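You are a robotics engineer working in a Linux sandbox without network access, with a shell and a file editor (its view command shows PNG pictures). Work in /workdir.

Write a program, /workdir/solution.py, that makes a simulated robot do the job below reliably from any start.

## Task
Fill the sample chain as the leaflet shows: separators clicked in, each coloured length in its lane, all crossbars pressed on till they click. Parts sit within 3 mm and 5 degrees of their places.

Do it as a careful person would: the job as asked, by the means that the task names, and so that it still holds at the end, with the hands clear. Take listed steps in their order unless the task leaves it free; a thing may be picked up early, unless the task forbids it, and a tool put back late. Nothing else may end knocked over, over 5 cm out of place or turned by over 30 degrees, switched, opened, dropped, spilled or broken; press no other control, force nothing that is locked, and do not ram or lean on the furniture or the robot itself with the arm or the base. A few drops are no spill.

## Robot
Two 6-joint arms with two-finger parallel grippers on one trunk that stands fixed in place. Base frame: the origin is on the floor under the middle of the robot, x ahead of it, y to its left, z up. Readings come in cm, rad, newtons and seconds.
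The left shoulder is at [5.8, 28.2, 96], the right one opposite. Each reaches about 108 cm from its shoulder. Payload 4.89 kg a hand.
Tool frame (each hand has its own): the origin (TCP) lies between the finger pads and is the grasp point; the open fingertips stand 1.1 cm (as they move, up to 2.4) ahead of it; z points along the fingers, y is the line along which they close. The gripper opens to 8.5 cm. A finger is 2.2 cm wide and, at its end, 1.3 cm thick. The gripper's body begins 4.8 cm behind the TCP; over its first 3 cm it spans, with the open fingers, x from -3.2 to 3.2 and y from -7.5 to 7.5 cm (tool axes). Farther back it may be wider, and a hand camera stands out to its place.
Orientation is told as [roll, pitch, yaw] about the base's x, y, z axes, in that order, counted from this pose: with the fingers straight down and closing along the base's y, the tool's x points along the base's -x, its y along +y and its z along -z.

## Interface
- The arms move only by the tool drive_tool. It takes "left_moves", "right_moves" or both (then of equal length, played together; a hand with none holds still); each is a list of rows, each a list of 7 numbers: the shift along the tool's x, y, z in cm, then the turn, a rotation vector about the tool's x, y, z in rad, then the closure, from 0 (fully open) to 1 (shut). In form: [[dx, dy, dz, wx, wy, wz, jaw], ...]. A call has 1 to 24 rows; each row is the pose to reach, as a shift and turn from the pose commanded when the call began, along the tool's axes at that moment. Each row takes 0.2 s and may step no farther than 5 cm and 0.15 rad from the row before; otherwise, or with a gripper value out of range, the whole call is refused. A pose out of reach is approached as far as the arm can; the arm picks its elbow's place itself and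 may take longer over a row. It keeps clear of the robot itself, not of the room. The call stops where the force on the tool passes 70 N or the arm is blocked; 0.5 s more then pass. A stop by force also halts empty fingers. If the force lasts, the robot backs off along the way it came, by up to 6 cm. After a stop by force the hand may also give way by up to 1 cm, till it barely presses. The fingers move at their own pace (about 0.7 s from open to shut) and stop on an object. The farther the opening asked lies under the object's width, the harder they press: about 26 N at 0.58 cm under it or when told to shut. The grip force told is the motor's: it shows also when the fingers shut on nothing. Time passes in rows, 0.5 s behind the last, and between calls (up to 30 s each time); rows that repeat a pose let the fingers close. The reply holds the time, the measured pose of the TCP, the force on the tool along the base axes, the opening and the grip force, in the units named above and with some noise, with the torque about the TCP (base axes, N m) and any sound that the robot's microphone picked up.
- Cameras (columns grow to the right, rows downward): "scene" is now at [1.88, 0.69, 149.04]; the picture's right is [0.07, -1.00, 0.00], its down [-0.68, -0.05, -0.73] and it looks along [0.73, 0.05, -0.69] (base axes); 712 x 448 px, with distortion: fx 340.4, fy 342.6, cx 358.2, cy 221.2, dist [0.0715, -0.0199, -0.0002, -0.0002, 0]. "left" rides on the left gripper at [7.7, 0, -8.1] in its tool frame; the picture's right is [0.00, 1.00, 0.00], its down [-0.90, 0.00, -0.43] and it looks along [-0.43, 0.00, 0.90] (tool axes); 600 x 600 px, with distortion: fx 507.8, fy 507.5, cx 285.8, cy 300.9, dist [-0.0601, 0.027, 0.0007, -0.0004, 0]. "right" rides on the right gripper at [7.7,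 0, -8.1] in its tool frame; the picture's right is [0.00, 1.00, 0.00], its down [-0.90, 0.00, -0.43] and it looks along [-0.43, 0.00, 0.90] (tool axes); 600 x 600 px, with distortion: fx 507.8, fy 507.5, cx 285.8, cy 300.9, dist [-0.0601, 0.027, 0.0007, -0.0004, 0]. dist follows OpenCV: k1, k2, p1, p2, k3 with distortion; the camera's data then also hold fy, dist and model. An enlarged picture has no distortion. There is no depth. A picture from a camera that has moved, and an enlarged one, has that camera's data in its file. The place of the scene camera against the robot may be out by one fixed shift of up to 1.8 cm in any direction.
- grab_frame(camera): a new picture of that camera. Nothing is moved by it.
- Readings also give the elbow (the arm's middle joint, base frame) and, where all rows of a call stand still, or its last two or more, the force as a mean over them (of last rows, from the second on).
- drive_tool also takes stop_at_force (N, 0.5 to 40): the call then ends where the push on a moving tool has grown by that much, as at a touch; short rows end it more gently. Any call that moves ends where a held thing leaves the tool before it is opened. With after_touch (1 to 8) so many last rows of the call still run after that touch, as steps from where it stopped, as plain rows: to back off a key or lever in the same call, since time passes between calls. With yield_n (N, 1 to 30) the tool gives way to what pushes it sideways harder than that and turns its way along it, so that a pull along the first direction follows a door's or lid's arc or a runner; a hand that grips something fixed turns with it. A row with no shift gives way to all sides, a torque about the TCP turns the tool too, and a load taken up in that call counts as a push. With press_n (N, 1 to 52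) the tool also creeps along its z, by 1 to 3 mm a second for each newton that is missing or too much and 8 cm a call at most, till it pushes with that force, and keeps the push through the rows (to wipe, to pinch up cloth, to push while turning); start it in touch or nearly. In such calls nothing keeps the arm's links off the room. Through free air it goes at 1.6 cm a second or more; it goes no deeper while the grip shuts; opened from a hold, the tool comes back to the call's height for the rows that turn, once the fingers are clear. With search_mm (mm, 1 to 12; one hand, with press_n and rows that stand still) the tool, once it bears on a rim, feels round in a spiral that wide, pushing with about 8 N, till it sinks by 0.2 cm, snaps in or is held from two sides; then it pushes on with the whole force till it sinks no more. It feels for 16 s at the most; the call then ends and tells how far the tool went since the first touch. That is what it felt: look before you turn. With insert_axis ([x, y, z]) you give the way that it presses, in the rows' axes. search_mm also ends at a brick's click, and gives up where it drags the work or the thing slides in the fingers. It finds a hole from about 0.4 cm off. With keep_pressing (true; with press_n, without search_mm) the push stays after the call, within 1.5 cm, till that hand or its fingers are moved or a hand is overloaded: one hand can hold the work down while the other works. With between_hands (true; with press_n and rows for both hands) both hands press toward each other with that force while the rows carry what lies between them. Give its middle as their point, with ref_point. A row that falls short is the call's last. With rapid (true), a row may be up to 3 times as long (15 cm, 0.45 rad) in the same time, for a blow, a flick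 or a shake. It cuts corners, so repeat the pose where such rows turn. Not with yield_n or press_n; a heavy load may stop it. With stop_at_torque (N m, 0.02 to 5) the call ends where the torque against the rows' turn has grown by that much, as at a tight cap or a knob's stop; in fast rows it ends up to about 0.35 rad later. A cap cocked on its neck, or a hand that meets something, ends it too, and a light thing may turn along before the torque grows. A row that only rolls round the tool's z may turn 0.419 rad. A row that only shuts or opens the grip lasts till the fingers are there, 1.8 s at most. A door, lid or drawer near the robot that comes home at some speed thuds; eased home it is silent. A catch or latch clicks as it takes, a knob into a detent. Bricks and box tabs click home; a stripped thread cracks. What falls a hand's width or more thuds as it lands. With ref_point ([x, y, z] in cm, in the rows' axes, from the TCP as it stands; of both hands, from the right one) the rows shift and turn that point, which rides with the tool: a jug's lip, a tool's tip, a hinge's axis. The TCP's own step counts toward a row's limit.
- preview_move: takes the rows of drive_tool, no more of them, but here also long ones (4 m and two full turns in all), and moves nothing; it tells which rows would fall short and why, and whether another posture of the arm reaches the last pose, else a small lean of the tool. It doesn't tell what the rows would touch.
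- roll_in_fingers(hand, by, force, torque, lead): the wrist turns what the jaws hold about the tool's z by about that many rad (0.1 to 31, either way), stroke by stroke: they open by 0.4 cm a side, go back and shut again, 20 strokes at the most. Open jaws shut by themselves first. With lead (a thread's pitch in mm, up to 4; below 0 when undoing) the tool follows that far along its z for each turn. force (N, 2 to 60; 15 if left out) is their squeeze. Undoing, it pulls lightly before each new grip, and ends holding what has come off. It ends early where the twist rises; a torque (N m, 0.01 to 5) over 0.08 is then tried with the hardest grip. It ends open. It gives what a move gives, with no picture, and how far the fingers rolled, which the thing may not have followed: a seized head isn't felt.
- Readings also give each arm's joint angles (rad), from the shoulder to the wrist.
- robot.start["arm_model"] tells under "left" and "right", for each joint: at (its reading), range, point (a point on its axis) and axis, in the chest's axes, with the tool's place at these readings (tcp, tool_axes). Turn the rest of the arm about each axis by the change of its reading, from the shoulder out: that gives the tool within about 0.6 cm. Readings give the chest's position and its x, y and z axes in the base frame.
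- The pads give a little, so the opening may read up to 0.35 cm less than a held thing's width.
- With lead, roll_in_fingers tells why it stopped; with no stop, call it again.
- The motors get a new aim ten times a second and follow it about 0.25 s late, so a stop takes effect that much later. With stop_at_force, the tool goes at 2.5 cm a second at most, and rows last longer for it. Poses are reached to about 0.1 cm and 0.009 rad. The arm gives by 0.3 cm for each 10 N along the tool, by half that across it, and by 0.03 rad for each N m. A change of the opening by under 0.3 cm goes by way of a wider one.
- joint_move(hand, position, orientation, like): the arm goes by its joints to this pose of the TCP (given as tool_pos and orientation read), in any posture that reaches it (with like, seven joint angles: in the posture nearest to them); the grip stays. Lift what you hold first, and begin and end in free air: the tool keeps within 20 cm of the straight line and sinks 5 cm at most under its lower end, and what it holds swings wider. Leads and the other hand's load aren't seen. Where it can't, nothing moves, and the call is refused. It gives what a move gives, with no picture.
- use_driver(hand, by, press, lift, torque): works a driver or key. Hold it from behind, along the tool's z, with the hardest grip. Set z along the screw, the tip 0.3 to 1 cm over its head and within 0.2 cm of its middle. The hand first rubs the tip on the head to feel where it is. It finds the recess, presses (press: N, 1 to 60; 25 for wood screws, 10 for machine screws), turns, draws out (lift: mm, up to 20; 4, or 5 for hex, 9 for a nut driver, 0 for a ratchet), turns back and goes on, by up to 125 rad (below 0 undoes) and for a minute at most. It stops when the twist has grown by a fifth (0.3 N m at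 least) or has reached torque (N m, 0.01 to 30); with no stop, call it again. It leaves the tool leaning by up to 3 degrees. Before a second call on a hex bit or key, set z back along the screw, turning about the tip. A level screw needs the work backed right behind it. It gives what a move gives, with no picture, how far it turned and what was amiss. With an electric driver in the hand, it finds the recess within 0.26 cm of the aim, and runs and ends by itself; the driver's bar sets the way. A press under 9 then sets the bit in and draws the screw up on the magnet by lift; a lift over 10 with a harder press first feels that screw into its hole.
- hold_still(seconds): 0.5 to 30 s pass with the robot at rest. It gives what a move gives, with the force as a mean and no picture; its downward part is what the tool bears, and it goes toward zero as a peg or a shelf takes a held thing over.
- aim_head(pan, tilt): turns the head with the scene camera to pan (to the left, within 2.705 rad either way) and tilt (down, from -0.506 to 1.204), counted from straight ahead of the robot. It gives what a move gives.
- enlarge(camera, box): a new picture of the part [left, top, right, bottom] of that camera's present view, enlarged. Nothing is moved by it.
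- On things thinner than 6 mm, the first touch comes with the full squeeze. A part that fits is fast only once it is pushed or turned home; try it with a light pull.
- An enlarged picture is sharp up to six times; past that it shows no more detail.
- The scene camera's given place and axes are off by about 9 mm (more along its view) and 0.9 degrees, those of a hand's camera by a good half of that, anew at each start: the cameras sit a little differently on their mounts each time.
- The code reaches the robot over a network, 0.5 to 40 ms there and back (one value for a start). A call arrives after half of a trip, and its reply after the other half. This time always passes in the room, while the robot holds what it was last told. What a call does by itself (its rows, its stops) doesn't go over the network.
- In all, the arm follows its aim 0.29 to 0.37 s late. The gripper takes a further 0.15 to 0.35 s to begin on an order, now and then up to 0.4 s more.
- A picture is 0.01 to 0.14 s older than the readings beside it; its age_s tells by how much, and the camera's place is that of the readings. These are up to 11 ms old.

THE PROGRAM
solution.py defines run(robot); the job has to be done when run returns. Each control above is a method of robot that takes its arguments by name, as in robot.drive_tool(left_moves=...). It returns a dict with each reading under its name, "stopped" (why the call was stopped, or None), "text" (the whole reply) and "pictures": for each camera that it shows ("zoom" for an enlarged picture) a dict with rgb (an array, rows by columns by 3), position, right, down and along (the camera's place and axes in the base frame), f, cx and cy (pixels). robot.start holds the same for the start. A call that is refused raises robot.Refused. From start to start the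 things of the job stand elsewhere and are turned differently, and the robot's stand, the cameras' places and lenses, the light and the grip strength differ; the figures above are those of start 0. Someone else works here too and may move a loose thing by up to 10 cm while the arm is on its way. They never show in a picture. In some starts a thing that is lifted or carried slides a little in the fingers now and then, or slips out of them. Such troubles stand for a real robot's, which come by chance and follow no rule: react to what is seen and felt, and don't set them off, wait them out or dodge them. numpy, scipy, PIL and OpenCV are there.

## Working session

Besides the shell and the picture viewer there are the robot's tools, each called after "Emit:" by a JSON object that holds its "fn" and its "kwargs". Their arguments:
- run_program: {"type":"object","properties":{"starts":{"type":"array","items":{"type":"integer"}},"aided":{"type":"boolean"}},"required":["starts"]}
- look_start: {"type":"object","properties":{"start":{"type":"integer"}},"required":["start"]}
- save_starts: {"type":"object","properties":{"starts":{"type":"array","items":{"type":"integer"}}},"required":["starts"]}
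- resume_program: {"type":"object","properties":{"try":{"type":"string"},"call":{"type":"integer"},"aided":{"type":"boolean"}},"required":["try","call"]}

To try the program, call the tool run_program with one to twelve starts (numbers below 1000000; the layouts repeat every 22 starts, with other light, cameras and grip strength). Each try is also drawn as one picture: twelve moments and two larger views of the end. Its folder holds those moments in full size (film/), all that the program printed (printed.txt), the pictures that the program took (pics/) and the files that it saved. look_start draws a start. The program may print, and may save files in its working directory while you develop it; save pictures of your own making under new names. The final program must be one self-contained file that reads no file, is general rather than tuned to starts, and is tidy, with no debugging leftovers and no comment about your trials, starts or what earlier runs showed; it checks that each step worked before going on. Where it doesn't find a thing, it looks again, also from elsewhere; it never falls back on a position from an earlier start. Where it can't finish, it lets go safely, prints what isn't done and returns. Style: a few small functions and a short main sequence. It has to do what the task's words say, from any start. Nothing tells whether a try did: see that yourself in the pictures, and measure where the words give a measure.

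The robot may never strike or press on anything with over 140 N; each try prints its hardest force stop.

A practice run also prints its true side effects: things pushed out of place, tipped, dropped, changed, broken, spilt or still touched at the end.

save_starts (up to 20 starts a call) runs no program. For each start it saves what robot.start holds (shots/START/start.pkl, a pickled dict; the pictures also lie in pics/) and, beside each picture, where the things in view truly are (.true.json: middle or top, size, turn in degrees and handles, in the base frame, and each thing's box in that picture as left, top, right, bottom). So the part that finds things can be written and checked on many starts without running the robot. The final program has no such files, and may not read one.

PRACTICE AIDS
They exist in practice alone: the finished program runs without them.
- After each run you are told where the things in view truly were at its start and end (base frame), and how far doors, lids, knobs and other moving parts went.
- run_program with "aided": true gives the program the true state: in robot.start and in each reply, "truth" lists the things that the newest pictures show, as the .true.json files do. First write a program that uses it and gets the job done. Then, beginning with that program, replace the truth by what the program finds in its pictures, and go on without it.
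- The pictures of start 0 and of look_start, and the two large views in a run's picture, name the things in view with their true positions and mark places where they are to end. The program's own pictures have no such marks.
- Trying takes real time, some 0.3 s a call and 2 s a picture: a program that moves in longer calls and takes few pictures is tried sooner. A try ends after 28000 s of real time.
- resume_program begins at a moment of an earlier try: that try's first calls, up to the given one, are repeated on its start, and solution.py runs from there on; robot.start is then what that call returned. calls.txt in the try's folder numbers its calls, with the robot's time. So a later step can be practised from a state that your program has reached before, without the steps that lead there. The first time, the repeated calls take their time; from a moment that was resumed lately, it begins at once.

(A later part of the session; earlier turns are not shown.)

```bash
cd /workdir && cat src/g_plan.py src/h_bench.py
```

```text
# ---------------------------------------------------------------- planning grips

Plan = namedtuple("Plan", "cost arm tool goal held opening bite", defaults=[None] * 6)
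NO_PLAN = Plan(np.inf)
CLEARANCE = 0.08
TOO_DEAR = 12.0

# The spare opening, the room kept round the hand, and what that costs.
STYLES = ((1.4, 0.4, 0.0), (0.9, 0.2, 0.4), (0.5, 0.1, 1.0))


def cheapest(plans):
    return min(plans, key=lambda plan: plan.cost, default=NO_PLAN)


def pinch(width, tilt, depth):
    """Tool poses over a face: tilted, the fingertips that deep past it, and the pads' touch centred on its origin."""
    tools = spin(Y, tilt) @ FINGERS_DOWN
    pad = apply(tools, lattice(span(-1.1, 1.1, 0.1), [0], fingertip(width) - span(0, 2, 0.1)))
    top = pad[..., 2].min(-1) + depth
    touch = pad[..., 2] < top[:, None]
    return slide(X, -dot(pad[..., 0], touch) / touch.sum(-1)) @ slide(Z, -top) @ tools


def placing(arm, load, goals, relief, clearance=CLEARANCE):
    """The cost and the goal of the best place to let go of a part so held."""
    tools = goals @ inverse(load.at)
    cost = arm.strain(tools) + 0.6 * (goals[:, 2, 3] - goals[:, 2, 3].min())
    points = np.vstack([hand(load.width).points, hand(round(load.width + 0.6, 1)).points])
    for k in np.argsort(cost)[:np.isfinite(cost).sum()]:
        if relief.gap(apply(tools[k], points), 0.2) > clearance:
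            return cost[k], goals[k]
    return np.inf, None


def grips_on(kind, face, half, shares, tilts):
    """Tool poses in the part's frame that pinch it across this face, how deep the pads get hold of it, and a cost."""
    alongs = np.unique(np.round(np.multiply(shares, half[0] * 2)) / 2)
    along, _, depth = lattice(alongs, tilts, kind.depths).T
    grips = (face @ slide(X, alongs)[:, None] @ pinch(2 * half[1], *lattice(tilts, kind.depths).T)).reshape(-1, 4, 4)
    flanks = apply(inverse(face), kind.points)
    bite = depth
    for flank in (flanks[side * flanks[:, 1] > half[1] - 0.2] for side in (-1, 1)):
        points = apply(inverse(grips) @ face, flank)
        touched = (points[..., 2] < fingertip(2 * half[1])) & (abs(points[..., 0]) < 1.1)
        bite = np.minimum(bite, depth + np.where(touched, flank[:, 2], -np.inf).max(1))
    return grips, bite, 0.04 * along ** 2 + 1.2 * np.log(kind.depths[0] / np.maximum(bite, 0.01))


def plan_pinch(arm, thing, goals, relief, face, half, shares, tilts, least_bite):
    """The best way to take the part to one of the goals, pinched across this face."""
    kind, width = thing.kind, round(2 * half[1], 1)
    grips, bite, cost = grips_on(kind, face, half, shares, tilts)
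    n, flip, roll = lattice(range(len(grips)), [0, np.pi], span(-0.6, 0.6, 0.2) if kind.round else [-0.2, 0, 0.2]).T
    grips, bite, cost = grips[n.astype(int)] @ spin(Z, flip), bite[n.astype(int)], cost[n.astype(int)]
    axis = face @ slide(Z, -half[2])
    tools = thing.at @ axis @ spin(X, roll) @ inverse(axis) @ grips
    cost += arm.strain(tools) + abs(roll) * (0.5 if kind.round else 3) + arm.reluctance(tools)
    bite -= 0 if kind.round else abs(roll) * half[1]
    cost[bite < least_bite] = np.inf
    least = cost + np.min([arm.strain(goal @ grips) for goal in goals], axis=0)
    best = NO_PLAN
    for spare, room, price in STYLES:
        opening = round(width + spare, 1)
        for batch in np.array_split(np.argsort(least), len(least) // 100 + 1):
            batch = batch[price + least[batch] < min(best.cost - 0.3, TOO_DEAR)]
            batch = batch[relief.gap(apply(tools[batch], hand(opening).points), room) > CLEARANCE]
            for k in batch[relief.gap(apply(tools[batch], hand(round(width + 0.1, 1)).points), 0) > CLEARANCE][:25]:
                extra, goal = placing(arm, Thing(kind, inverse(grips[k])), goals, relief)
                if goal is not None:
                    extra += 0.02 * half[0] * abs(arm.posture(tools[k])[1] - arm.posture(goal @ grips[k])[1])
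                    plan = Plan(price + cost[k] + extra, arm, tools[k], goal, inverse(grips[k]), opening, bite[k])
                    best = cheapest([best, plan])
    return best


def plan_grip(arms, thing, goals, relief, shares=span(-0.8, 0.8, 0.1), tilts=span(-0.8, 0.8, 0.2), least_bite=0.2):
    """The best way for one of the arms to take the part, at these shares of its half length, to one of the goals."""
    face, half = upper_face(thing)
    if not len(goals) or relief.gap(apply(thing.at @ face, lattice(span(-half[0], half[0], 0.4), [0], [0])), 0) < -0.8:
        return NO_PLAN
    ways = [(face, half)]
    if thing.kind is SEPARATOR and not upright(thing):
        ways.append((face @ spin(Z, np.pi / 2), half[[1, 0, 2]]))
    tilts = [tilt for tilt in tilts if abs(tilt) < 0.5 or not thing.kind.round]
    return cheapest(plan_pinch(arm, thing, goals, relief, *way, shares, tilts, least_bite) for arm in arms for way in ways)


def free_spots(thing, relief):
    """Poses of the part, with the same face up, on bare bench with room all round; the handiest first."""
    kind, attitude = thing.kind, pose(axes=upper_face(thing)[0][:3, :3].T)
    x, y, yaw = lattice(span(-11, 25, 2), span(-60, 60, 2), np.arange(4) * np.pi / 2).T
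    corners = skin(kind.shape, 2.0)
    spots = slide(X, x) @ slide(Y, y) @ spin(Z, yaw) @ lifted(attitude, -apply(attitude, corners)[:, 2].min())
    points = apply(spots, corners) * [1, 1, 0]
    inside = (points[..., 0].min(1) > (-6 if kind.round else -12.5)) & (abs(points[..., 1]).max(1) < 64)
    order = np.argsort(np.hypot(2 * x, y) + 6 * np.maximum(-4 - x, 0))
    return spots[order][((relief.gap(points, 2.2) >= 0) & inside)[order]]


def plan_drag(arm, point, travel, relief, twist=0.0):
    """How to set the shut fingertips on that point so that they can travel and twist that way."""
    leans = [(0, 0), *((pitch, 0) for pitch in (-0.35, 0.35, -0.7, 0.7)), (0, -0.2), (0, 0.2)]
    yaw, lean, x, y = lattice(np.arange(12) * np.pi / 6, range(len(leans)), *[span(-1.2, 1.2, 0.3)] * 2).T
    pitch, roll = np.take(leans, lean.astype(int), axis=0).T
    tips = slide(X, 1.1 * np.sign(pitch)) @ slide(Y, np.sign(roll)) @ slide(Z, -fingertip(0))
    tools = slide(X, x) @ slide(Y, y) @ spin(Z, yaw) @ spin(Y, pitch) @ spin(X, -roll) @ FINGERS_DOWN @ tips
    ways = [slide(point + share * travel) @ spin(Z, share * twist) @ tools for share in (0, 0.5, 1)]
    cost = arm.strain(ways[0]) + x ** 2 + y ** 2 + abs(pitch) + abs(roll) + arm.reluctance(ways[0]) / 3
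    cost[(lean > 0) & (np.hypot(x, y) > 0.65)] = np.inf
    for batch in np.array_split(np.argsort(cost)[:np.isfinite(cost).sum()], 12):
        for way in ways:
            batch = batch[relief.gap(apply(way[batch], hand(0.0).points), 0.1) > CLEARANCE]
        for k in batch[:1]:
            return Plan(cost[k], arm, ways[0][k], ways[-1][k])
    return NO_PLAN


# ---------------------------------------------------------------- keeping track of the bench

OVERLOOKS = lattice([6], span(-44, 44, 22), [0])


class Bench:
    """What lies where, and the cameras that tell it."""

    def __init__(self, robot):
        readings, ahead = dict(robot.start), slide([78.0, 0.0, BENCH_HEIGHT])
        self.robot, self.head, self.head_told = robot, Eye(robot, "scene", ahead), None
        self.tried, self.at_first, self.surveyed = [], [], []
        self.arms = [Arm(robot, name, ahead, readings, self.tried) for name in ("left", "right")]
        self.loose, self.seated, self.views, self.busy = [], [], [], self.arms[0]

    def others(self, thing=None):
        return [other for other in FIXED + self.loose + self.seated if other is not thing]

    def empty_seats(self):
        return [(kind, seat) for kind, seat in SEATS if not any(thing.at is seat for thing in self.seated)]

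    def accept(self, part, seat):
        self.loose.remove(part)
        self.seated.append(Thing(part.kind, seat))

    def use(self, arm):
        """Park every arm but this one."""
        for other in self.arms:
            if other is not arm:
                other.park()
        self.busy = arm or self.busy
        return arm

    def nearest(self, place):
        return min(self.arms, key=lambda arm: np.linalg.norm(arm.base - place))

    def overview(self, xs, ys):
        self.use(None)
        return self.head.picture(self.head_told, lattice(xs, ys, [0, 5]))

    def find_chain(self):
        self.use(None)
        self.robot.aim_head(pan=0.0, tilt=0.76)
        self.head_told = self.head.picture().told
        view = self.overview([-20, 25], [-45, 45])
        self.head.balance(view)
        self.head.chain = self.head.chain @ chain_offset(view, 27.0, span(-0.5, 0.5, 0.1))[1]
        for arm in self.arms:
            arm.eye.chain = self.head.chain
            calibrate(self.use(arm))
        calibrate_head(self.overview([-9, 9], [-20, 20]), self.arms[0].eye.chain)

    def inspect(self, thing, arm=None):
        """Look at the thing from three sides and correct its pose; False if it isn't there."""
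        arm, length = self.use(arm or self.nearest(thing.place)), thing.kind.size[0]
        relief, across = Relief(self.others()), spin(Z, np.arctan2(thing.at[1, 1], thing.at[0, 1]) + 0.4)[:3, 0]
        self.views = [arm.look_at(apply(thing.at, X * side * length / 4), unit(0.75 * side * across - Z),
                                  24 + length / 3, relief, length + 9) for side in (0, 1, -1)]
        support, at = measure(thing, self.views, self.others(thing))
        if support > 0.45:
            thing.at, thing.measured = at, np.linalg.norm(at[:3, 3] - thing.place) < 3.0
        return support > 0.45

    def doubt(self, thing):
        """Note that the thing is handled, so that it and whatever it touches may shift."""
        for other in self.loose:
            other.measured &= cdist(other.points[::3], thing.points[::3]).min() > 1.0

    def forget(self, place):
        """Give up what is known of the things near this place that can move."""
        def near(thing):
            return cdist(thing.points[:, :2], [place[:2]]).min() < 4.0

        self.loose = [thing for thing in self.loose if not near(thing)]
        self.seated = [thing for thing in self.seated if not (near(thing) and thing.kind.round)]
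        if self.missing(STAND):
            self.loose = [thing for thing in self.loose if thing.kind is not SEPARATOR]

    def missing(self, kind):
        return max(1, sum(kind is wanted for wanted, _ in SEATS)) - sum(thing.kind is kind for thing in self.others())

    def add(self, thing):
        if not any(other.kind is thing.kind and np.linalg.norm(other.middle - thing.middle) < 1.2 for other in self.others()):
            self.loose.append(thing)

    def find(self, kind, places):
        """Take a close look at the likeliest places till all things of this kind are known."""
        for score, at in itertools.islice(places, self.missing(kind) + 3):
            thing = Thing(kind, at)
            if score > 0.15 and self.missing(kind) > 0 and self.inspect(thing):
                self.add(thing)
                if kind is STAND:
                    self.check_sockets(thing)

    def check_sockets(self, stand):
        for at in stand.at @ pose(SOCKETS):
            if fit(Thing(SEPARATOR, at), self.views, level(at) / 20, 0.2, self.others()) > 0.45:
                self.add(Thing(SEPARATOR, at, measured=True))

    def from_above(self, place):
        return self.use(self.nearest(place)).look_at(place * [1, 1, 0], -Z, 43, Relief(self.others()), 60)

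    def survey(self):
        """Note how the bench looks from above, to tell later where a separator has fallen."""
        self.at_first = [Thing(thing.kind, thing.at) for thing in self.loose]
        for place in OVERLOOKS:
            view = self.from_above(place)
            self.surveyed.append((place, self.busy, self.busy.pose, ground_plan(view, place)[1]))

    def find_fallen(self, near):
        """Look again from where the survey was made, nearest first, till all separators are known."""
        for place, arm, tool, before in sorted(self.surveyed, key=lambda item: np.linalg.norm(item[0] - near)):
            if self.missing(SEPARATOR) > 0:
                self.use(arm).opening = FULL_OPENING
                arm.go(tool)
                arm.settle(tool)
                both = self.at_first + self.loose + self.seated
                moved = [thing for thing in both if sum(thing.lies_like(other) for other in both) < 2]
                self.find(SEPARATOR, changes(arm.look(), place, before, moved))

    def take_stock(self, near=None):
        """Find the things that aren't known: near that place, then from the head, then from above all over."""
        looks = [lambda: [self.overview([-14, 36], ys) for ys in ((-66, -16), (-27, 27), (16, 66))],
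                 lambda: [self.from_above(place) for place in OVERLOOKS]]
        if near is not None:
            looks.insert(0, lambda: [self.from_above(near)])
        for look in map(functools.cache, looks):
            for kind in (*LANES, STAND, RACK, TRAY, BAR):
                if self.missing(kind) > 0:
                    self.find(kind, locate(kind, look(), 2.0 if kind.round else kind.rest, self.others()))
        self.find_fallen(near)
```

```bash
cd /workdir && cat src/i_actions.py src/z_main.py dev/dbg.py dev/e17.py dev/mk.py
```

```text
# ---------------------------------------------------------------- handling parts

def pick(bench, thing, plan):
    """Take the part as planned, after a last look from right above it."""
    arm, before = bench.use(plan.arm), thing.at
    arm.opening = plan.opening
    arm.go(backed(plan.tool, 5.0))
    support = fit(thing, [arm.look()], level(before) / 8, 0.4, bench.others(thing))
    if support < 0.3 or np.linalg.norm(thing.place - before[:3, 3]) > 0.6:
        thing.at = before
        if not arm.reluctance(plan.tool[None]):
            bench.tried.append(plan.tool[:3, 3])
            raise Failed(f"the {thing.kind.name} has been moved")
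    tool = thing.at @ inverse(before) @ plan.tool
    arm.reach_to(backed(tool, 2.0))
    arm.settle(backed(tool, 2.0))
    arm.reach_to(tool, 0.25)
    if Relief(bench.others(thing)).gap(apply(tool, hand(plan.opening).points), 0) < 0.2:
        arm.move(lifted(tool, -0.35), pace=0.1, stop_at_force=1.5)
    arm.grip(thing.kind, tool @ plan.held, gently=plan.bite < 0.25)
    bench.loose.remove(thing)
    bench.doubt(thing)
    arm.rise()
    return arm


def release(bench, arm):
    """Open the fingers and draw back; returns the part."""
    part, width, arm.load = Thing(arm.load.kind, arm.pose @ arm.load.at), arm.load.width, None
    bench.loose.append(part)
    arm.set_fingers(round(width + 0.6, 1))
    arm.rise()
    return part


def put_down(bench, arm, goal):
    """Lower the part till it touches."""
    tool = goal @ inverse(arm.load.at)
    arm.go(tool)
    if not arm.move(lifted(tool, 0.7), pace=0.5, stop_at_force=2):
        arm.move(lifted(tool, -0.4), pace=0.1, stop_at_force=1.5)
    release(bench, arm)


def put_anywhere(bench, arm):
    """Set the held part down on a free spot, the way up that it is."""
    relief, part = Relief(bench.others()), Thing(arm.load.kind, arm.pose @ arm.load.at)
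    _, goal = placing(arm, arm.load, free_spots(part, relief)[:60], relief)
    if goal is None:
        raise Failed(f"there is no room to put the {part.kind.name} down")
    put_down(bench, arm, goal)


def gauge(arm, goal):
    """Measure how the part sits in the fingers, holding it beside its goal against the pale bench."""
    tool = goal @ inverse(arm.load.at)
    arm.go(slide(X, 4.5 * np.sign(tool[0, 0])) @ tool)
    part = Thing(arm.load.kind, arm.pose @ arm.load.at)
    if fit(part, [arm.look()], IN_HAND, 0.6) > 0.4:
        arm.take(part.kind, part.at)


def press_home(arm, goal, force):
    """Feel the part into its seat and push; True if it clicks, or is fast under a light pull."""
    tool = goal @ inverse(arm.load.at)
    down = (-tool[2, :3]).tolist()
    arm.go(tool)
    arm.move(lifted(tool, 1.0), pace=0.5, stop_at_force=4)
    arm.settle(lifted(tool, 1.0))
    arm.drive([arm.pose] * 4, press_n=force, search_mm=4, insert_axis=down)
    if not arm.clicked and arm.pose[2, 3] < tool[2, 3] + 0.3:
        arm.drive([arm.pose] * 12, press_n=1.4 * force, insert_axis=down)
    if arm.clicked or arm.pose[2, 3] > tool[2, 3] + 0.15:
        return arm.clicked
    arm.move(lifted(arm.pose, 0.2), pace=0.1)
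    return bool(arm.move(lifted(arm.pose, 0.6), pace=0.1, stop_at_force=5))


def click_in(bench, arm, seat):
    """Seat the held part, or else put it down for a fresh grip."""
    kind = arm.load.kind
    _, goal = placing(arm, arm.load, seat @ EITHER_WAY, Relief(bench.others()), -0.2)
    for _ in range(0 if goal is None else 3):
        if kind is BAR:
            gauge(arm, goal)
        if press_home(arm, goal, 20 if kind is BAR else 14):
            bench.accept(release(bench, arm), seat)
            return
        arm.rise()
    put_anywhere(bench, arm)


def lay(bench, arm, goal):
    """Let a length go as low over its lane as the fingers can come."""
    tool = goal @ inverse(arm.load.at)
    arm.go(tool)
    if not arm.move(tool, pace=0.5, stop_at_force=3):
        arm.settle(tool)
    length = release(bench, arm)
    length.at = LANES[length.kind].copy()


def hand_over(bench, giver, offer):
    """Hold an upside-down crossbar on end, for the other hand to take by its top; returns that arm."""
    taker = next(arm for arm in bench.arms if arm is not giver)
    giver.go(offer @ inverse(giver.load.at))
    giver.settle(offer @ inverse(giver.load.at))
    tool = min(offer @ pinch(BAR.size[1], [0.45], 0.9) @ EITHER_WAY, key=taker.strain)
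    taker.opening = 3.6
    taker.go(tool @ slide(Z, -16))
    taker.move(tool @ slide(Z, -4))
    taker.reach_to(tool)
    taker.settle(tool)
    taker.grip(BAR, offer)
    giver.load = None
    giver.set_fingers(3.6)
    giver.move(giver.pose @ slide(Z, -8))
    return bench.use(taker)


def drag(bench, thing, plan):
    """Draw a part along under the shut fingertips, pressing lightly."""
    arm = bench.use(plan.arm)
    bench.doubt(thing)
    bench.tried.append(plan.tool[:3, 3])
    arm.opening = 0.0
    arm.go(plan.tool)
    touched = arm.move(lifted(plan.tool, 0.9), pace=0.4, stop_at_force=2)
    if touched or arm.move(lifted(plan.tool, -0.5), pace=0.1, stop_at_force=2):
        start, end = lifted(np.array([plan.tool, plan.goal]), arm.pose[2, 3] - plan.tool[2, 3] - 0.1)
        arm.move(start, start)
        arm.move(end, end, pace=0.15, stop_at_force=12)
        thing.at = slide(arm.pose[:3, 3] - start[:3, 3], 0.8) @ thing.at
    arm.rise()


# ---------------------------------------------------------------- choosing the next step

Step = namedtuple("Step", "cost arm do", defaults=[None] * 2)
NO_STEP = Step(np.inf)


def in_chain(thing):
    return (abs(thing.points[:, :2]) < [6.0, 17.5]).all(1).any()


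def in_lane(length):
    off = length.place - LANES[length.kind][:3, 3]
    return (abs(off) < [0.9, 8.0, 0.45]).all() and abs(length.at[1, 0]) > 0.99


def trim(bench, length, seat, relief):
    """Accept a length that lies true in its lane, or roll it nearer."""
    if seat is None or not length.kind.round or not in_lane(length):
        return NO_STEP
    off, skew = (length.place - seat[:3, 3]) * [1, 1, 0], length.at[0, 0] / length.at[1, 0]
    if np.linalg.norm(off) < 0.16 and abs(skew) < 0.05:
        return Step(0, None, lambda: bench.accept(length, seat))
    y = 8.4 * np.sign(skew * off[0])
    point = length.place + [skew * (y - off[1]), y - off[1], length.kind.size[2] / 2]
    shift = np.clip(-off - X * skew * y * (abs(skew) >= 0.05), -0.8, 0.8)
    plan = cheapest(plan_drag(arm, point - shift / 2, shift * [2, 1, 0], relief) for arm in bench.arms)
    return Step(plan.cost, plan.arm, lambda: drag(bench, length, plan))


def fish(bench, thing, _seat, relief):
    """The step toward lifting a separator that lies flat between the floor bars.

    The fingers get down there only at one place, with the knuckle on the tenon's side leaning over the wall.
    """
    middle, axis = thing.middle, thing.at[:3, 2]
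    if thing.kind is not SEPARATOR or middle[2] > 1.52 or abs(thing.at[2, 0]) < 0.9 or any(abs(middle[:2]) > [5, 10]):
        return NO_STEP
    side, twist = -np.sign(axis[0]), -np.arctan(axis[1] / axis[0])
    place = np.array([1.25 * side, 5.6 * (middle[1] // 5.6) + 2.8, 1.25])
    shift = (place - middle) * [1, 1, 0]
    if abs(shift[0]) > 0.22 or abs(twist) > 0.12:
        top = middle + [0, 0, 0.35]
        plans = (cheapest(plan_drag(arm, top, share * shift, relief, share * twist) for arm in bench.arms) for share in (1, 0.4))
        plan = next((plan for plan in plans if plan.arm), NO_PLAN)
        return Step(plan.cost, plan.arm, lambda: drag(bench, thing, plan))
    tools = (slide(place - X * shift) @ spin(Y, -0.1 * side) @ spin(Z, np.pi / 2 - twist / 2) @ FINGERS_DOWN
             @ slide(Z, -fingertip(3.7)) @ EITHER_WAY)
    arm, tool = min(itertools.product(bench.arms, tools), key=lambda pair: pair[0].strain(pair[1]))
    plan = Plan(0, arm, tool, None, inverse(tool) @ thing.at, 3.7, 0.15)
    return Step(arm.strain(tool), arm, lambda: put_anywhere(bench, pick(bench, thing, plan)))


def offer_to(arm):
    """Where this arm holds a crossbar on end, its top toward the other arm."""
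    return pose([-2, 0, 14], np.column_stack([Z, -arm.side * X, -arm.side * Y]))


def onward(bench, thing, seat, relief):
    """The step that takes the part toward its seat."""
    kind = thing.kind
    if seat is None or on_edge(thing):
        return NO_STEP
    if kind.round:
        goals = np.vstack([lifted(goal, span(0.1, 4.3, 0.3)) for goal in seat @ EITHER_WAY])
        plan = plan_grip(bench.arms, thing, goals, relief, span(-0.3, 0.3, 0.06))
        return Step(plan.cost, plan.arm, lambda: lay(bench, pick(bench, thing, plan), plan.goal))
    if upright(thing):
        plan = plan_grip(bench.arms, thing, seat @ EITHER_WAY, relief, span(-0.3, 0.3, 0.1), span(-0.6, 0.6, 0.2))
        return Step(plan.cost, plan.arm, lambda: click_in(bench, pick(bench, thing, plan), seat))
    if kind is SEPARATOR:
        plan = plan_grip(bench.arms, thing, free_spots(Thing(kind, np.eye(4)), relief)[:16], relief, span(-0.6, 0.6, 0.3))
        return Step(plan.cost + 2, plan.arm, lambda: put_down(bench, pick(bench, thing, plan), plan.goal))
    plan = cheapest(plan_grip([arm], Thing(BAR, at), offer_to(arm)[None], relief, [-0.6, -0.7], [-0.45, -0.6])
                    for arm in bench.arms for at in thing.at @ EITHER_WAY)
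    return Step(plan.cost + 2, plan.arm, lambda: click_in(bench, hand_over(bench, pick(bench, thing, plan), plan.goal), seat))


def aside(bench, thing, seat, relief):
    """The step that takes the part to a free spot, from which it can go on to its seat if it has one."""
    if on_edge(thing):
        return NO_STEP
    spots = free_spots(thing, relief)
    if seat is not None:
        spots = (spot for spot in spots[:40] if onward(bench, Thing(thing.kind, spot), seat, relief).cost < np.inf)
    plan = plan_grip(bench.arms, thing, np.array(list(itertools.islice(spots, 6))), relief, least_bite=0.12)
    return Step(plan.cost + 10, plan.arm, lambda: put_down(bench, pick(bench, thing, plan), plan.goal))


def helpful_shifts(bench, thing, relief):
    """The ways in which the part can slide, first those after which the fingers can take it."""
    ways, lengths = spin(Z, np.arange(12) * np.pi / 6)[:, None, :3, 0], span(0.4, 3.6, 0.4)
    slope = np.linalg.norm((thing.at @ upper_face(thing)[0])[:2, 2])
    shifts, points = ways * lengths[:, None], apply(thing.at, footing(thing.kind))
    free = relief.gap(points + shifts[:, :, None], 0) > min(0, relief.gap(points, 0)) - 0.2 - slope * lengths
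    shifts = shifts[:, ::2][np.cumprod(free, axis=1)[:, ::2] > 0]

    def cost(shift):
        moved = Thing(thing.kind, rested(Thing(thing.kind, slide(shift) @ thing.at), relief))
        plan = plan_grip([bench.nearest(moved.place)], moved, lifted(moved.at, [8]), relief,
                         span(-0.8, 0.8, 0.4), span(-0.6, 0.6, 0.3), least_bite=0.12)
        far = np.linalg.norm(moved.place - bench.nearest(moved.place).base)
        return min(plan.cost, TOO_DEAR) - 0.1 * np.linalg.norm(shift) + 0.2 * max(far, 90)

    return sorted(shifts, key=cost)


def nudge(bench, thing, _seat, relief):
    """The step that tips a crossbar off its edge, or draws a part to where the fingers have more room."""
    point = (thing.at @ upper_face(thing)[0])[:3, 3]
    if on_edge(thing):
        shifts = [-2.2 * unit(thing.at[:3, 2] * [1, 1, 0])]
    else:
        shifts = helpful_shifts(bench, thing, relief)
    plans = (cheapest(plan_drag(arm, point, shift, relief) for arm in bench.arms) for shift in shifts)
    plan = next((plan for plan in plans if plan.arm), NO_PLAN)
    return Step(plan.cost + 20, plan.arm, lambda: drag(bench, thing, plan))


def advance(bench):
    """Take one step toward filling the next seat, or any lane; loose parts in the chain come first."""
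    empty = bench.empty_seats()
    seats = {kind: seat for kind, seat in empty if kind.round} if empty[0][0].round else dict(empty[:1])
    parts = [thing for thing in bench.loose if thing.kind.depths]
    parts = [thing for thing in parts if in_chain(thing)] or [thing for thing in parts if thing.kind in seats]
    for way in (trim, fish, onward, aside, nudge):
        steps = ((way(bench, thing, seats.get(thing.kind), Relief(bench.others(thing))), thing) for thing in parts)
        step, thing = min(steps, key=lambda pair: pair[0].cost, default=(NO_STEP, None))
        if step.cost == np.inf:
            continue
        if thing.measured:
            step.do()
        elif not bench.inspect(thing, step.arm):
            print(f"The {thing.kind.name} is not where it was.")
            bench.forget(thing.place)
            bench.take_stock(thing.place)
        return
    raise Failed(f"no {' or '.join(kind.name for kind in seats)} could be found or reached")


# ---------------------------------------------------------------- the job

def let_go(bench):
    """Leave both hands empty and above everything."""
    for arm in sorted(bench.arms, key=lambda arm: arm.load is not None):
        with contextlib.suppress(Failed):
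            if arm.load:
                put_anywhere(bench, bench.use(arm))
        with contextlib.suppress(Failed):
            arm.load = None
            arm.set_fingers(round(min(float(arm.reading("grip_width")) + 0.6, FULL_OPENING), 1))
            arm.rise()


def recover(bench):
    """After a mishap: free the hands and look anew at everything near it."""
    place = bench.busy.pose[:3, 3]
    bench.tried.append(place)
    let_go(bench)
    bench.forget(place)
    with contextlib.suppress(Failed):
        bench.take_stock(place)


def fill(bench):
    """Work step by step till every seat is filled or the work gets no further."""
    idle = most = 0
    while bench.empty_seats():
        try:
            advance(bench)
            idle += 1
        except Failed as mishap:
            print(f"Trying again: {mishap}.")
            recover(bench)
            idle += 4
        if len(bench.seated) > most:
            idle, most = 0, len(bench.seated)
        if idle > 45:
            raise Failed("the work gets no further")


def run(robot):
    bench = Bench(robot)
    try:
        bench.find_chain()
        bench.take_stock()
        bench.survey()
        fill(bench)
    except Failed as trouble:
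        print(f"Stopped: {trouble}.")
    let_go(bench)
    with contextlib.suppress(Failed):
        bench.use(None)
    left = [kind.name for kind, _ in bench.empty_seats()]
    print(f"Not in place: {', '.join(left)}." if left else "The chain is filled.")


# ======================================================= dev only
import pickle, builtins, time as _time, traceback, resource, os
cv2.setNumThreads(1)
np.set_printoptions(precision=2, suppress=True, linewidth=200)
_log=open('log.txt','w'); _T0=_time.time(); _S={'n':0,'rec':[],'robot':None,'bench':None}
def print(*a): builtins.print(*a,file=_log,flush=True)
def ps(at):
    return '(%.2f %.2f %.2f | yaw %.0f xz %.2f yz %.2f zz %.2f)'%(*at[:3,3],np.degrees(np.arctan2(at[1,0],at[0,0])),at[2,0],at[2,1],at[2,2])
class _Robot:
    def __init__(s,r): s.r=r; s.start=r.start; s.Refused=r.Refused; s.truth=None
    def __getattr__(s,k):
        def call(**kw):
            _S['n']+=1; out=getattr(s.r,k)(**kw); s.last=out
            if out.get('truth'): s.truth=out['truth']
            return out
        return call
def _truth(thing,eye):
    T=_S['robot'].truth
    if not T: return ''
    key={'rack':'cable rest','tray':'crossbar stand','stand':'separator stand'}.get(thing.kind.name,thing.kind.name.split()[0])
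    c=[t for t in T if (t['name']==key or (thing.kind.round and key in t['name']))]
    if not c: return ' T:none'
    mid=apply(thing.at,np.array([thing.kind.shape[:,0].min(0),thing.kind.shape[:,1].max(0)]).mean(0))
    P=[apply(inverse(eye.chain),t['centre'])*[1,1,0]+Z*(t['centre'][2]-74) for t in c]
    k=int(np.argmin([np.linalg.norm(p-mid) for p in P]))
    return ' T:err %s yaw %s tilt %s'%(mid-P[k],c[k]['yaw'],c[k]['tilt'])
def _vrec(v): return dict(n=v.n,name=v.eye.name,chain=v.eye.chain,mount=v.eye.mount,tint=v.tint,own=[(o.at,o.kind.shape[1,0,1]*2) for o in v.own])
def _trec(ts): return [(t.kind.name,t.at.copy()) for t in ts]
def _wrap(owner,name,after=None,before=None):
    g=globals(); f=getattr(owner,name) if owner else g[name]
    def w(*a,**k):
        pre=before(*a,**k) if before else None
        t=_time.process_time(); r=f(*a,**k)
        if after: after(r,pre,_time.process_time()-t,*a,**k)
        return r
    setattr(owner,name,w) if owner else g.__setitem__(name,w)
def _pic(v,pre,dt,eye,*a,**k): v.n=_S['n']; v.tint=eye.tint.copy()
_wrap(Eye,'picture',_pic)
def _drv(r,pre,dt,arm,poses,**o):
    st=arm.readings
    if r or st['heard'] or 'press_n' in o or _S.get('trace'):
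        print('   #%d t%.0f %s'%(_S['n'],st['time'],arm.name[0]),{k:v for k,v in o.items() if k!='insert_axis'},'at',arm.pose[:3,3],'load',(arm.pose@arm.load.at)[:3,3] if arm.load else None,'F',arm.reading('wrist_force'),'w',arm.reading('grip_width'),st['heard'],(r or '')[:110])
_wrap(Arm,'drive',_drv)
def _grip(arm,kind,at,gently=False,_f=Arm.grip):
    try: _f(arm,kind,at,gently)
    finally: print('   #%d grip%s w %.2f f %.0f tool %s held %s'%(_S['n'],' gently'*int(gently),arm.reading('grip_width'),arm.reading('grip_force'),arm.pose[:3,3],(inverse(arm.pose)@at)[:3,3]))
Arm.grip=_grip
def _meas(r,pre,dt,thing,views,others):
    print(' #%d measure %s %s sup %.2f %s moved %.2f %.1fs'%(_S['n'],views[0].eye.name[0],thing.kind.name,r[0],ps(r[1]),np.linalg.norm(r[1][:3,3]-thing.place),dt)+_truth(Thing(thing.kind,r[1]),views[0].eye))
    _S['rec'].append(dict(what='measure',n=_S['n'],thing=_trec([thing])[0],views=[_vrec(v) for v in views],others=_trec(others),result=r,truth=_S['robot'].truth))
_wrap(None,'measure',_meas)
import sys as _sys
def _fit(r,pre,dt,thing,views,freedom,reach=1.0,others=()):
    who=_sys._getframe(2).f_code.co_name
    if who in('pick','gauge','check_sockets'):
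        print('  #%d %s fit %s sup %.2f step %s'%(_S['n'],who,thing.kind.name,r,step_of(inverse(pre)@thing.at))+_truth(thing,views[0].eye))
        _S['rec'].append(dict(what=who,n=_S['n'],thing=(thing.kind.name,pre),views=[_vrec(v) for v in views],others=_trec(others),result=(r,thing.at.copy()),truth=_S['robot'].truth))
_wrap(None,'fit',_fit,lambda thing,*a,**k:thing.at.copy())
def _pick(bench,thing,plan):
    print(' #%d PICK %s %s cost %.2f open %.1f toolz %s held %s -> %s'%(_S['n'],plan.arm.name,thing.kind.name,plan.cost,plan.opening,plan.tool[:3,2],plan.held[:3,3],ps(plan.goal) if plan.goal is not None else None)+' bite %.2f'%plan.bite,'from',ps(thing.at),'tooly',plan.tool[:3,1])
_wrap(None,'pick',None,_pick)
_wrap(None,'drag',None,lambda bench,thing,plan:print(' #%d DRAG %s %s at %s by %s'%(_S['n'],plan.arm.name,thing.kind.name,ps(plan.tool),plan.goal[:3,3]-plan.tool[:3,3])))
for _n in('hand_over','put_down','put_anywhere','let_go'): _wrap(None,_n,None,lambda *a,_n=_n:print(' #%d %s'%(_S['n'],_n)))
def _state(bench):
    return dict(n=_S['n'],cal={e.name:(e.chain,e.mount,e.tint) for e in [bench.head]+[a.eye for a in bench.arms]},told=bench.head_told,loose=_trec(bench.loose),seated=_trec(bench.seated),opening=[a.opening for a in bench.arms])
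def _adv(bench):
    kind,seat=bench.empty_seats()[0]
    print('#%d t%.0f real %.0f cpu %.0f rss %.0f ADVANCE %s %s seated %d'%(_S['n'],bench.arms[0].readings['time'],_time.time()-_T0,_time.process_time(),resource.getrusage(0).ru_maxrss/1e3,kind.name,seat[:3,3],len(bench.seated)))
    _S['fails']=sum(l.startswith('Trying') for l in open('log.txt'))
    if _S['fails']>_S.get('maxfail',6): raise RuntimeError('too many failures (dev)')
    if resource.getrusage(0).ru_maxrss>420e3: raise RuntimeError('memory (dev)')
    if _time.time()-_T0>_S.get('maxreal',5400): raise RuntimeError('real time (dev)')
    _S['rec'].append(dict(what='state',**_state(bench))); _save()
_wrap(None,'advance',None,_adv)
_wrap(None,'calibrate',lambda r,p,dt,arm:print('#%d calibrated'%_S['n'],arm.name,ps(arm.eye.chain),step_of(arm.eye.mount),arm.eye.tint,'%.1fs'%dt))
def _find(bench,kind,places,_f=Bench.find):
    print('#%d find %s x%d'%(_S['n'],kind.name,bench.missing(kind)))
    def gen():
        for s,at in places:
            print('  candidate %.2f %s'%(s,ps(at))); yield s,at
    _f(bench,kind,gen())
Bench.find=_find
def _loc(kind,views,height,known=(),area=None):
    if area is None: _S['rec'].append(dict(what='find',n=_S['n'],kind=kind.name,views=[_vrec(v) for v in views],others=_trec(known)))
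_wrap(None,'locate',None,_loc)
_wrap(None,'changes',None,lambda view,place,before,moved:_S['rec'].append(dict(what='changes',n=_S['n'],place=place,views=[_vrec(view)],others=_trec(moved),known=_trec(_S['bench'].others()),truth=_S['robot'].truth)))
_wrap(None,'ground_plan',None,lambda view,place:_S['rec'].append(dict(what='detail',n=_S['n'],place=place,views=[_vrec(view)])))
_wrap(Bench,'__init__',lambda r,p,dt,b,robot:_S.update(bench=b))
def _save(): pickle.dump(_S['rec'],open('rec.pkl','wb'))
KINDS={k.name:k for k in(*LANES,STAND,TRAY,RACK,BAR,SEPARATOR,CHAIN,PLATE,BACKDROP)}
_run=run
def run(robot):
    r=_S['robot']=_Robot(robot)
    try: globals().get('experiment',_run)(r)
    except Exception: print(traceback.format_exc()); builtins.print(traceback.format_exc()[-600:])
    finally:
        _save(); b=_S['bench']; print('END #%d real %.0f cpu %.0f rss %.0f'%(_S['n'],_time.time()-_T0,_time.process_time(),resource.getrusage(0).ru_maxrss/1e3))
        if b: pickle.dump(_state(b),open('end.pkl','wb'))
        builtins.print('seated',len(b.seated) if b else None,'calls',_S['n'],'retries',[l.strip()[14:] for l in open('log.txt') if l.startswith('Trying') and 'forced' not in l][:6])

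# ---- experiment: a forced drop on the way to every slot; the program recovers by itself
RNG=np.random.default_rng(); DROPPED=set(); _click=click_in; _S['maxfail']=22
def click_in(bench,arm,seat):
    if arm.load.kind is SEPARATOR and id(seat) not in DROPPED:
        DROPPED.add(id(seat)); _,goal=placing(arm,arm.load,seat@EITHER_WAY,Relief(bench.others()),-0.2)
        if goal is not None:
            tool=goal@inverse(arm.load.at); start=arm.raised(arm.pose); way=[start]+[arm.raised(p) for p in arm.path(start,arm.raised(tool),3.6)]; n=len(way); way+=way[-1:]*3
            j=int(RNG.integers(max(0,n-7) if RNG.random()<.6 else 0,n)); back=inverse(arm.pose); arm.load=None; arm.opening=3.0
            arm.readings.update(arm.robot.drive_tool(**{arm.name+'_moves':[[*step_of(back@p).tolist(),1.0 if i<j else 0.65] for i,p in enumerate(way[:j+3][:24])]}))
            raise Failed('forced drop row %d of %d at %s'%(j,n,arm.pose[:3,3]))
    return _click(bench,arm,seat)
SEATS[:]=SEATS[:6]+SEATS[6:]
_empty=Bench.empty_seats
Bench.empty_seats=lambda self:[s for s in _empty(self) if s[0] is SEPARATOR]
import sys,glob,re
# mk.py clean | mk.py [exp.py [run ncall]]
src=''.join(open(f).read() for f in sorted(glob.glob('/workdir/src/*.py')))
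if sys.argv[1:2]!=['clean']:
    src+=open('/workdir/dev/dbg.py').read()
    if len(sys.argv)>2:
        import pickle,json,numpy as np
        run,n=sys.argv[2],int(sys.argv[3])
        st=[r for r in pickle.load(open(f'/workdir/runs/{run}/rec.pkl','rb')) if r['what']=='state' and r['n']==n][-1]
        lens={c:json.load(open(f'/workdir/runs/{run}/pics/000_{c}.json')) for c in('left','right','scene')}
        import base64
        src+=f'''
import base64
ST=pickle.loads(base64.b64decode({base64.b64encode(pickle.dumps(st))!r}))
LENS={lens!r}
def resumed(robot):
    robot.start=dict(robot.start); robot.start.update(robot.hold_still(seconds=0.5))
    robot.start['pictures']={{c:dict(l,rgb=np.zeros((448,712,3) if c=='scene' else (600,600,3),np.uint8)) for c,l in LENS.items()}}
    b=Bench(robot); _S['n']+=ST['n']
    for e in [b.head]+[a.eye for a in b.arms]: e.chain,e.mount,e.tint=ST['cal'][e.name]
    for a,o in zip(b.arms,ST['opening']): a.opening=o
    b.head_told=ST['told']; b.loose,b.seated=([Thing(KINDS[n],at) for n,at in ST[k]] for k in('loose','seated'))
    for t in b.seated: t.at=min((s for k,s in SEATS if k is t.kind),key=lambda s:abs(s-t.at).sum())
    return b
'''
    if len(sys.argv)>1: src+=open(sys.argv[1]).read()
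open('/workdir/solution.py','w').write(src); compile(src,'solution.py','exec'); print(len(src.splitlines()),'lines')
```

```bash
cd /workdir && sed -i "s/_S.get('maxreal',5400)/_S.get('maxreal',3000)/" dev/dbg.py && python3 dev/mk.py && df -h /workdir | tail -1 && du -sh runs && ls runs | tail -30 && free -m
```

```text
1572 lines
/dev/vda        252G  4.6G   77G   6% /
3.1G	runs
018_start8
018_start9
019_start23
019_start25
019_start26
019_start29
019_start30
019_start34
019_start35
019_start36
019_start37
019_start38
020_start1
020_start12
020_start13
020_start15
020_start16
020_start4
020_start7
020_start8
021_start1
021_start12
021_start13
021_start14
021_start15
021_start16
021_start3
021_start6
021_start7
021_start8
               total        used        free      shared  buff/cache   available
Mem:            3987         328        3718          13         129        3658
Swap:              0           0           0
```

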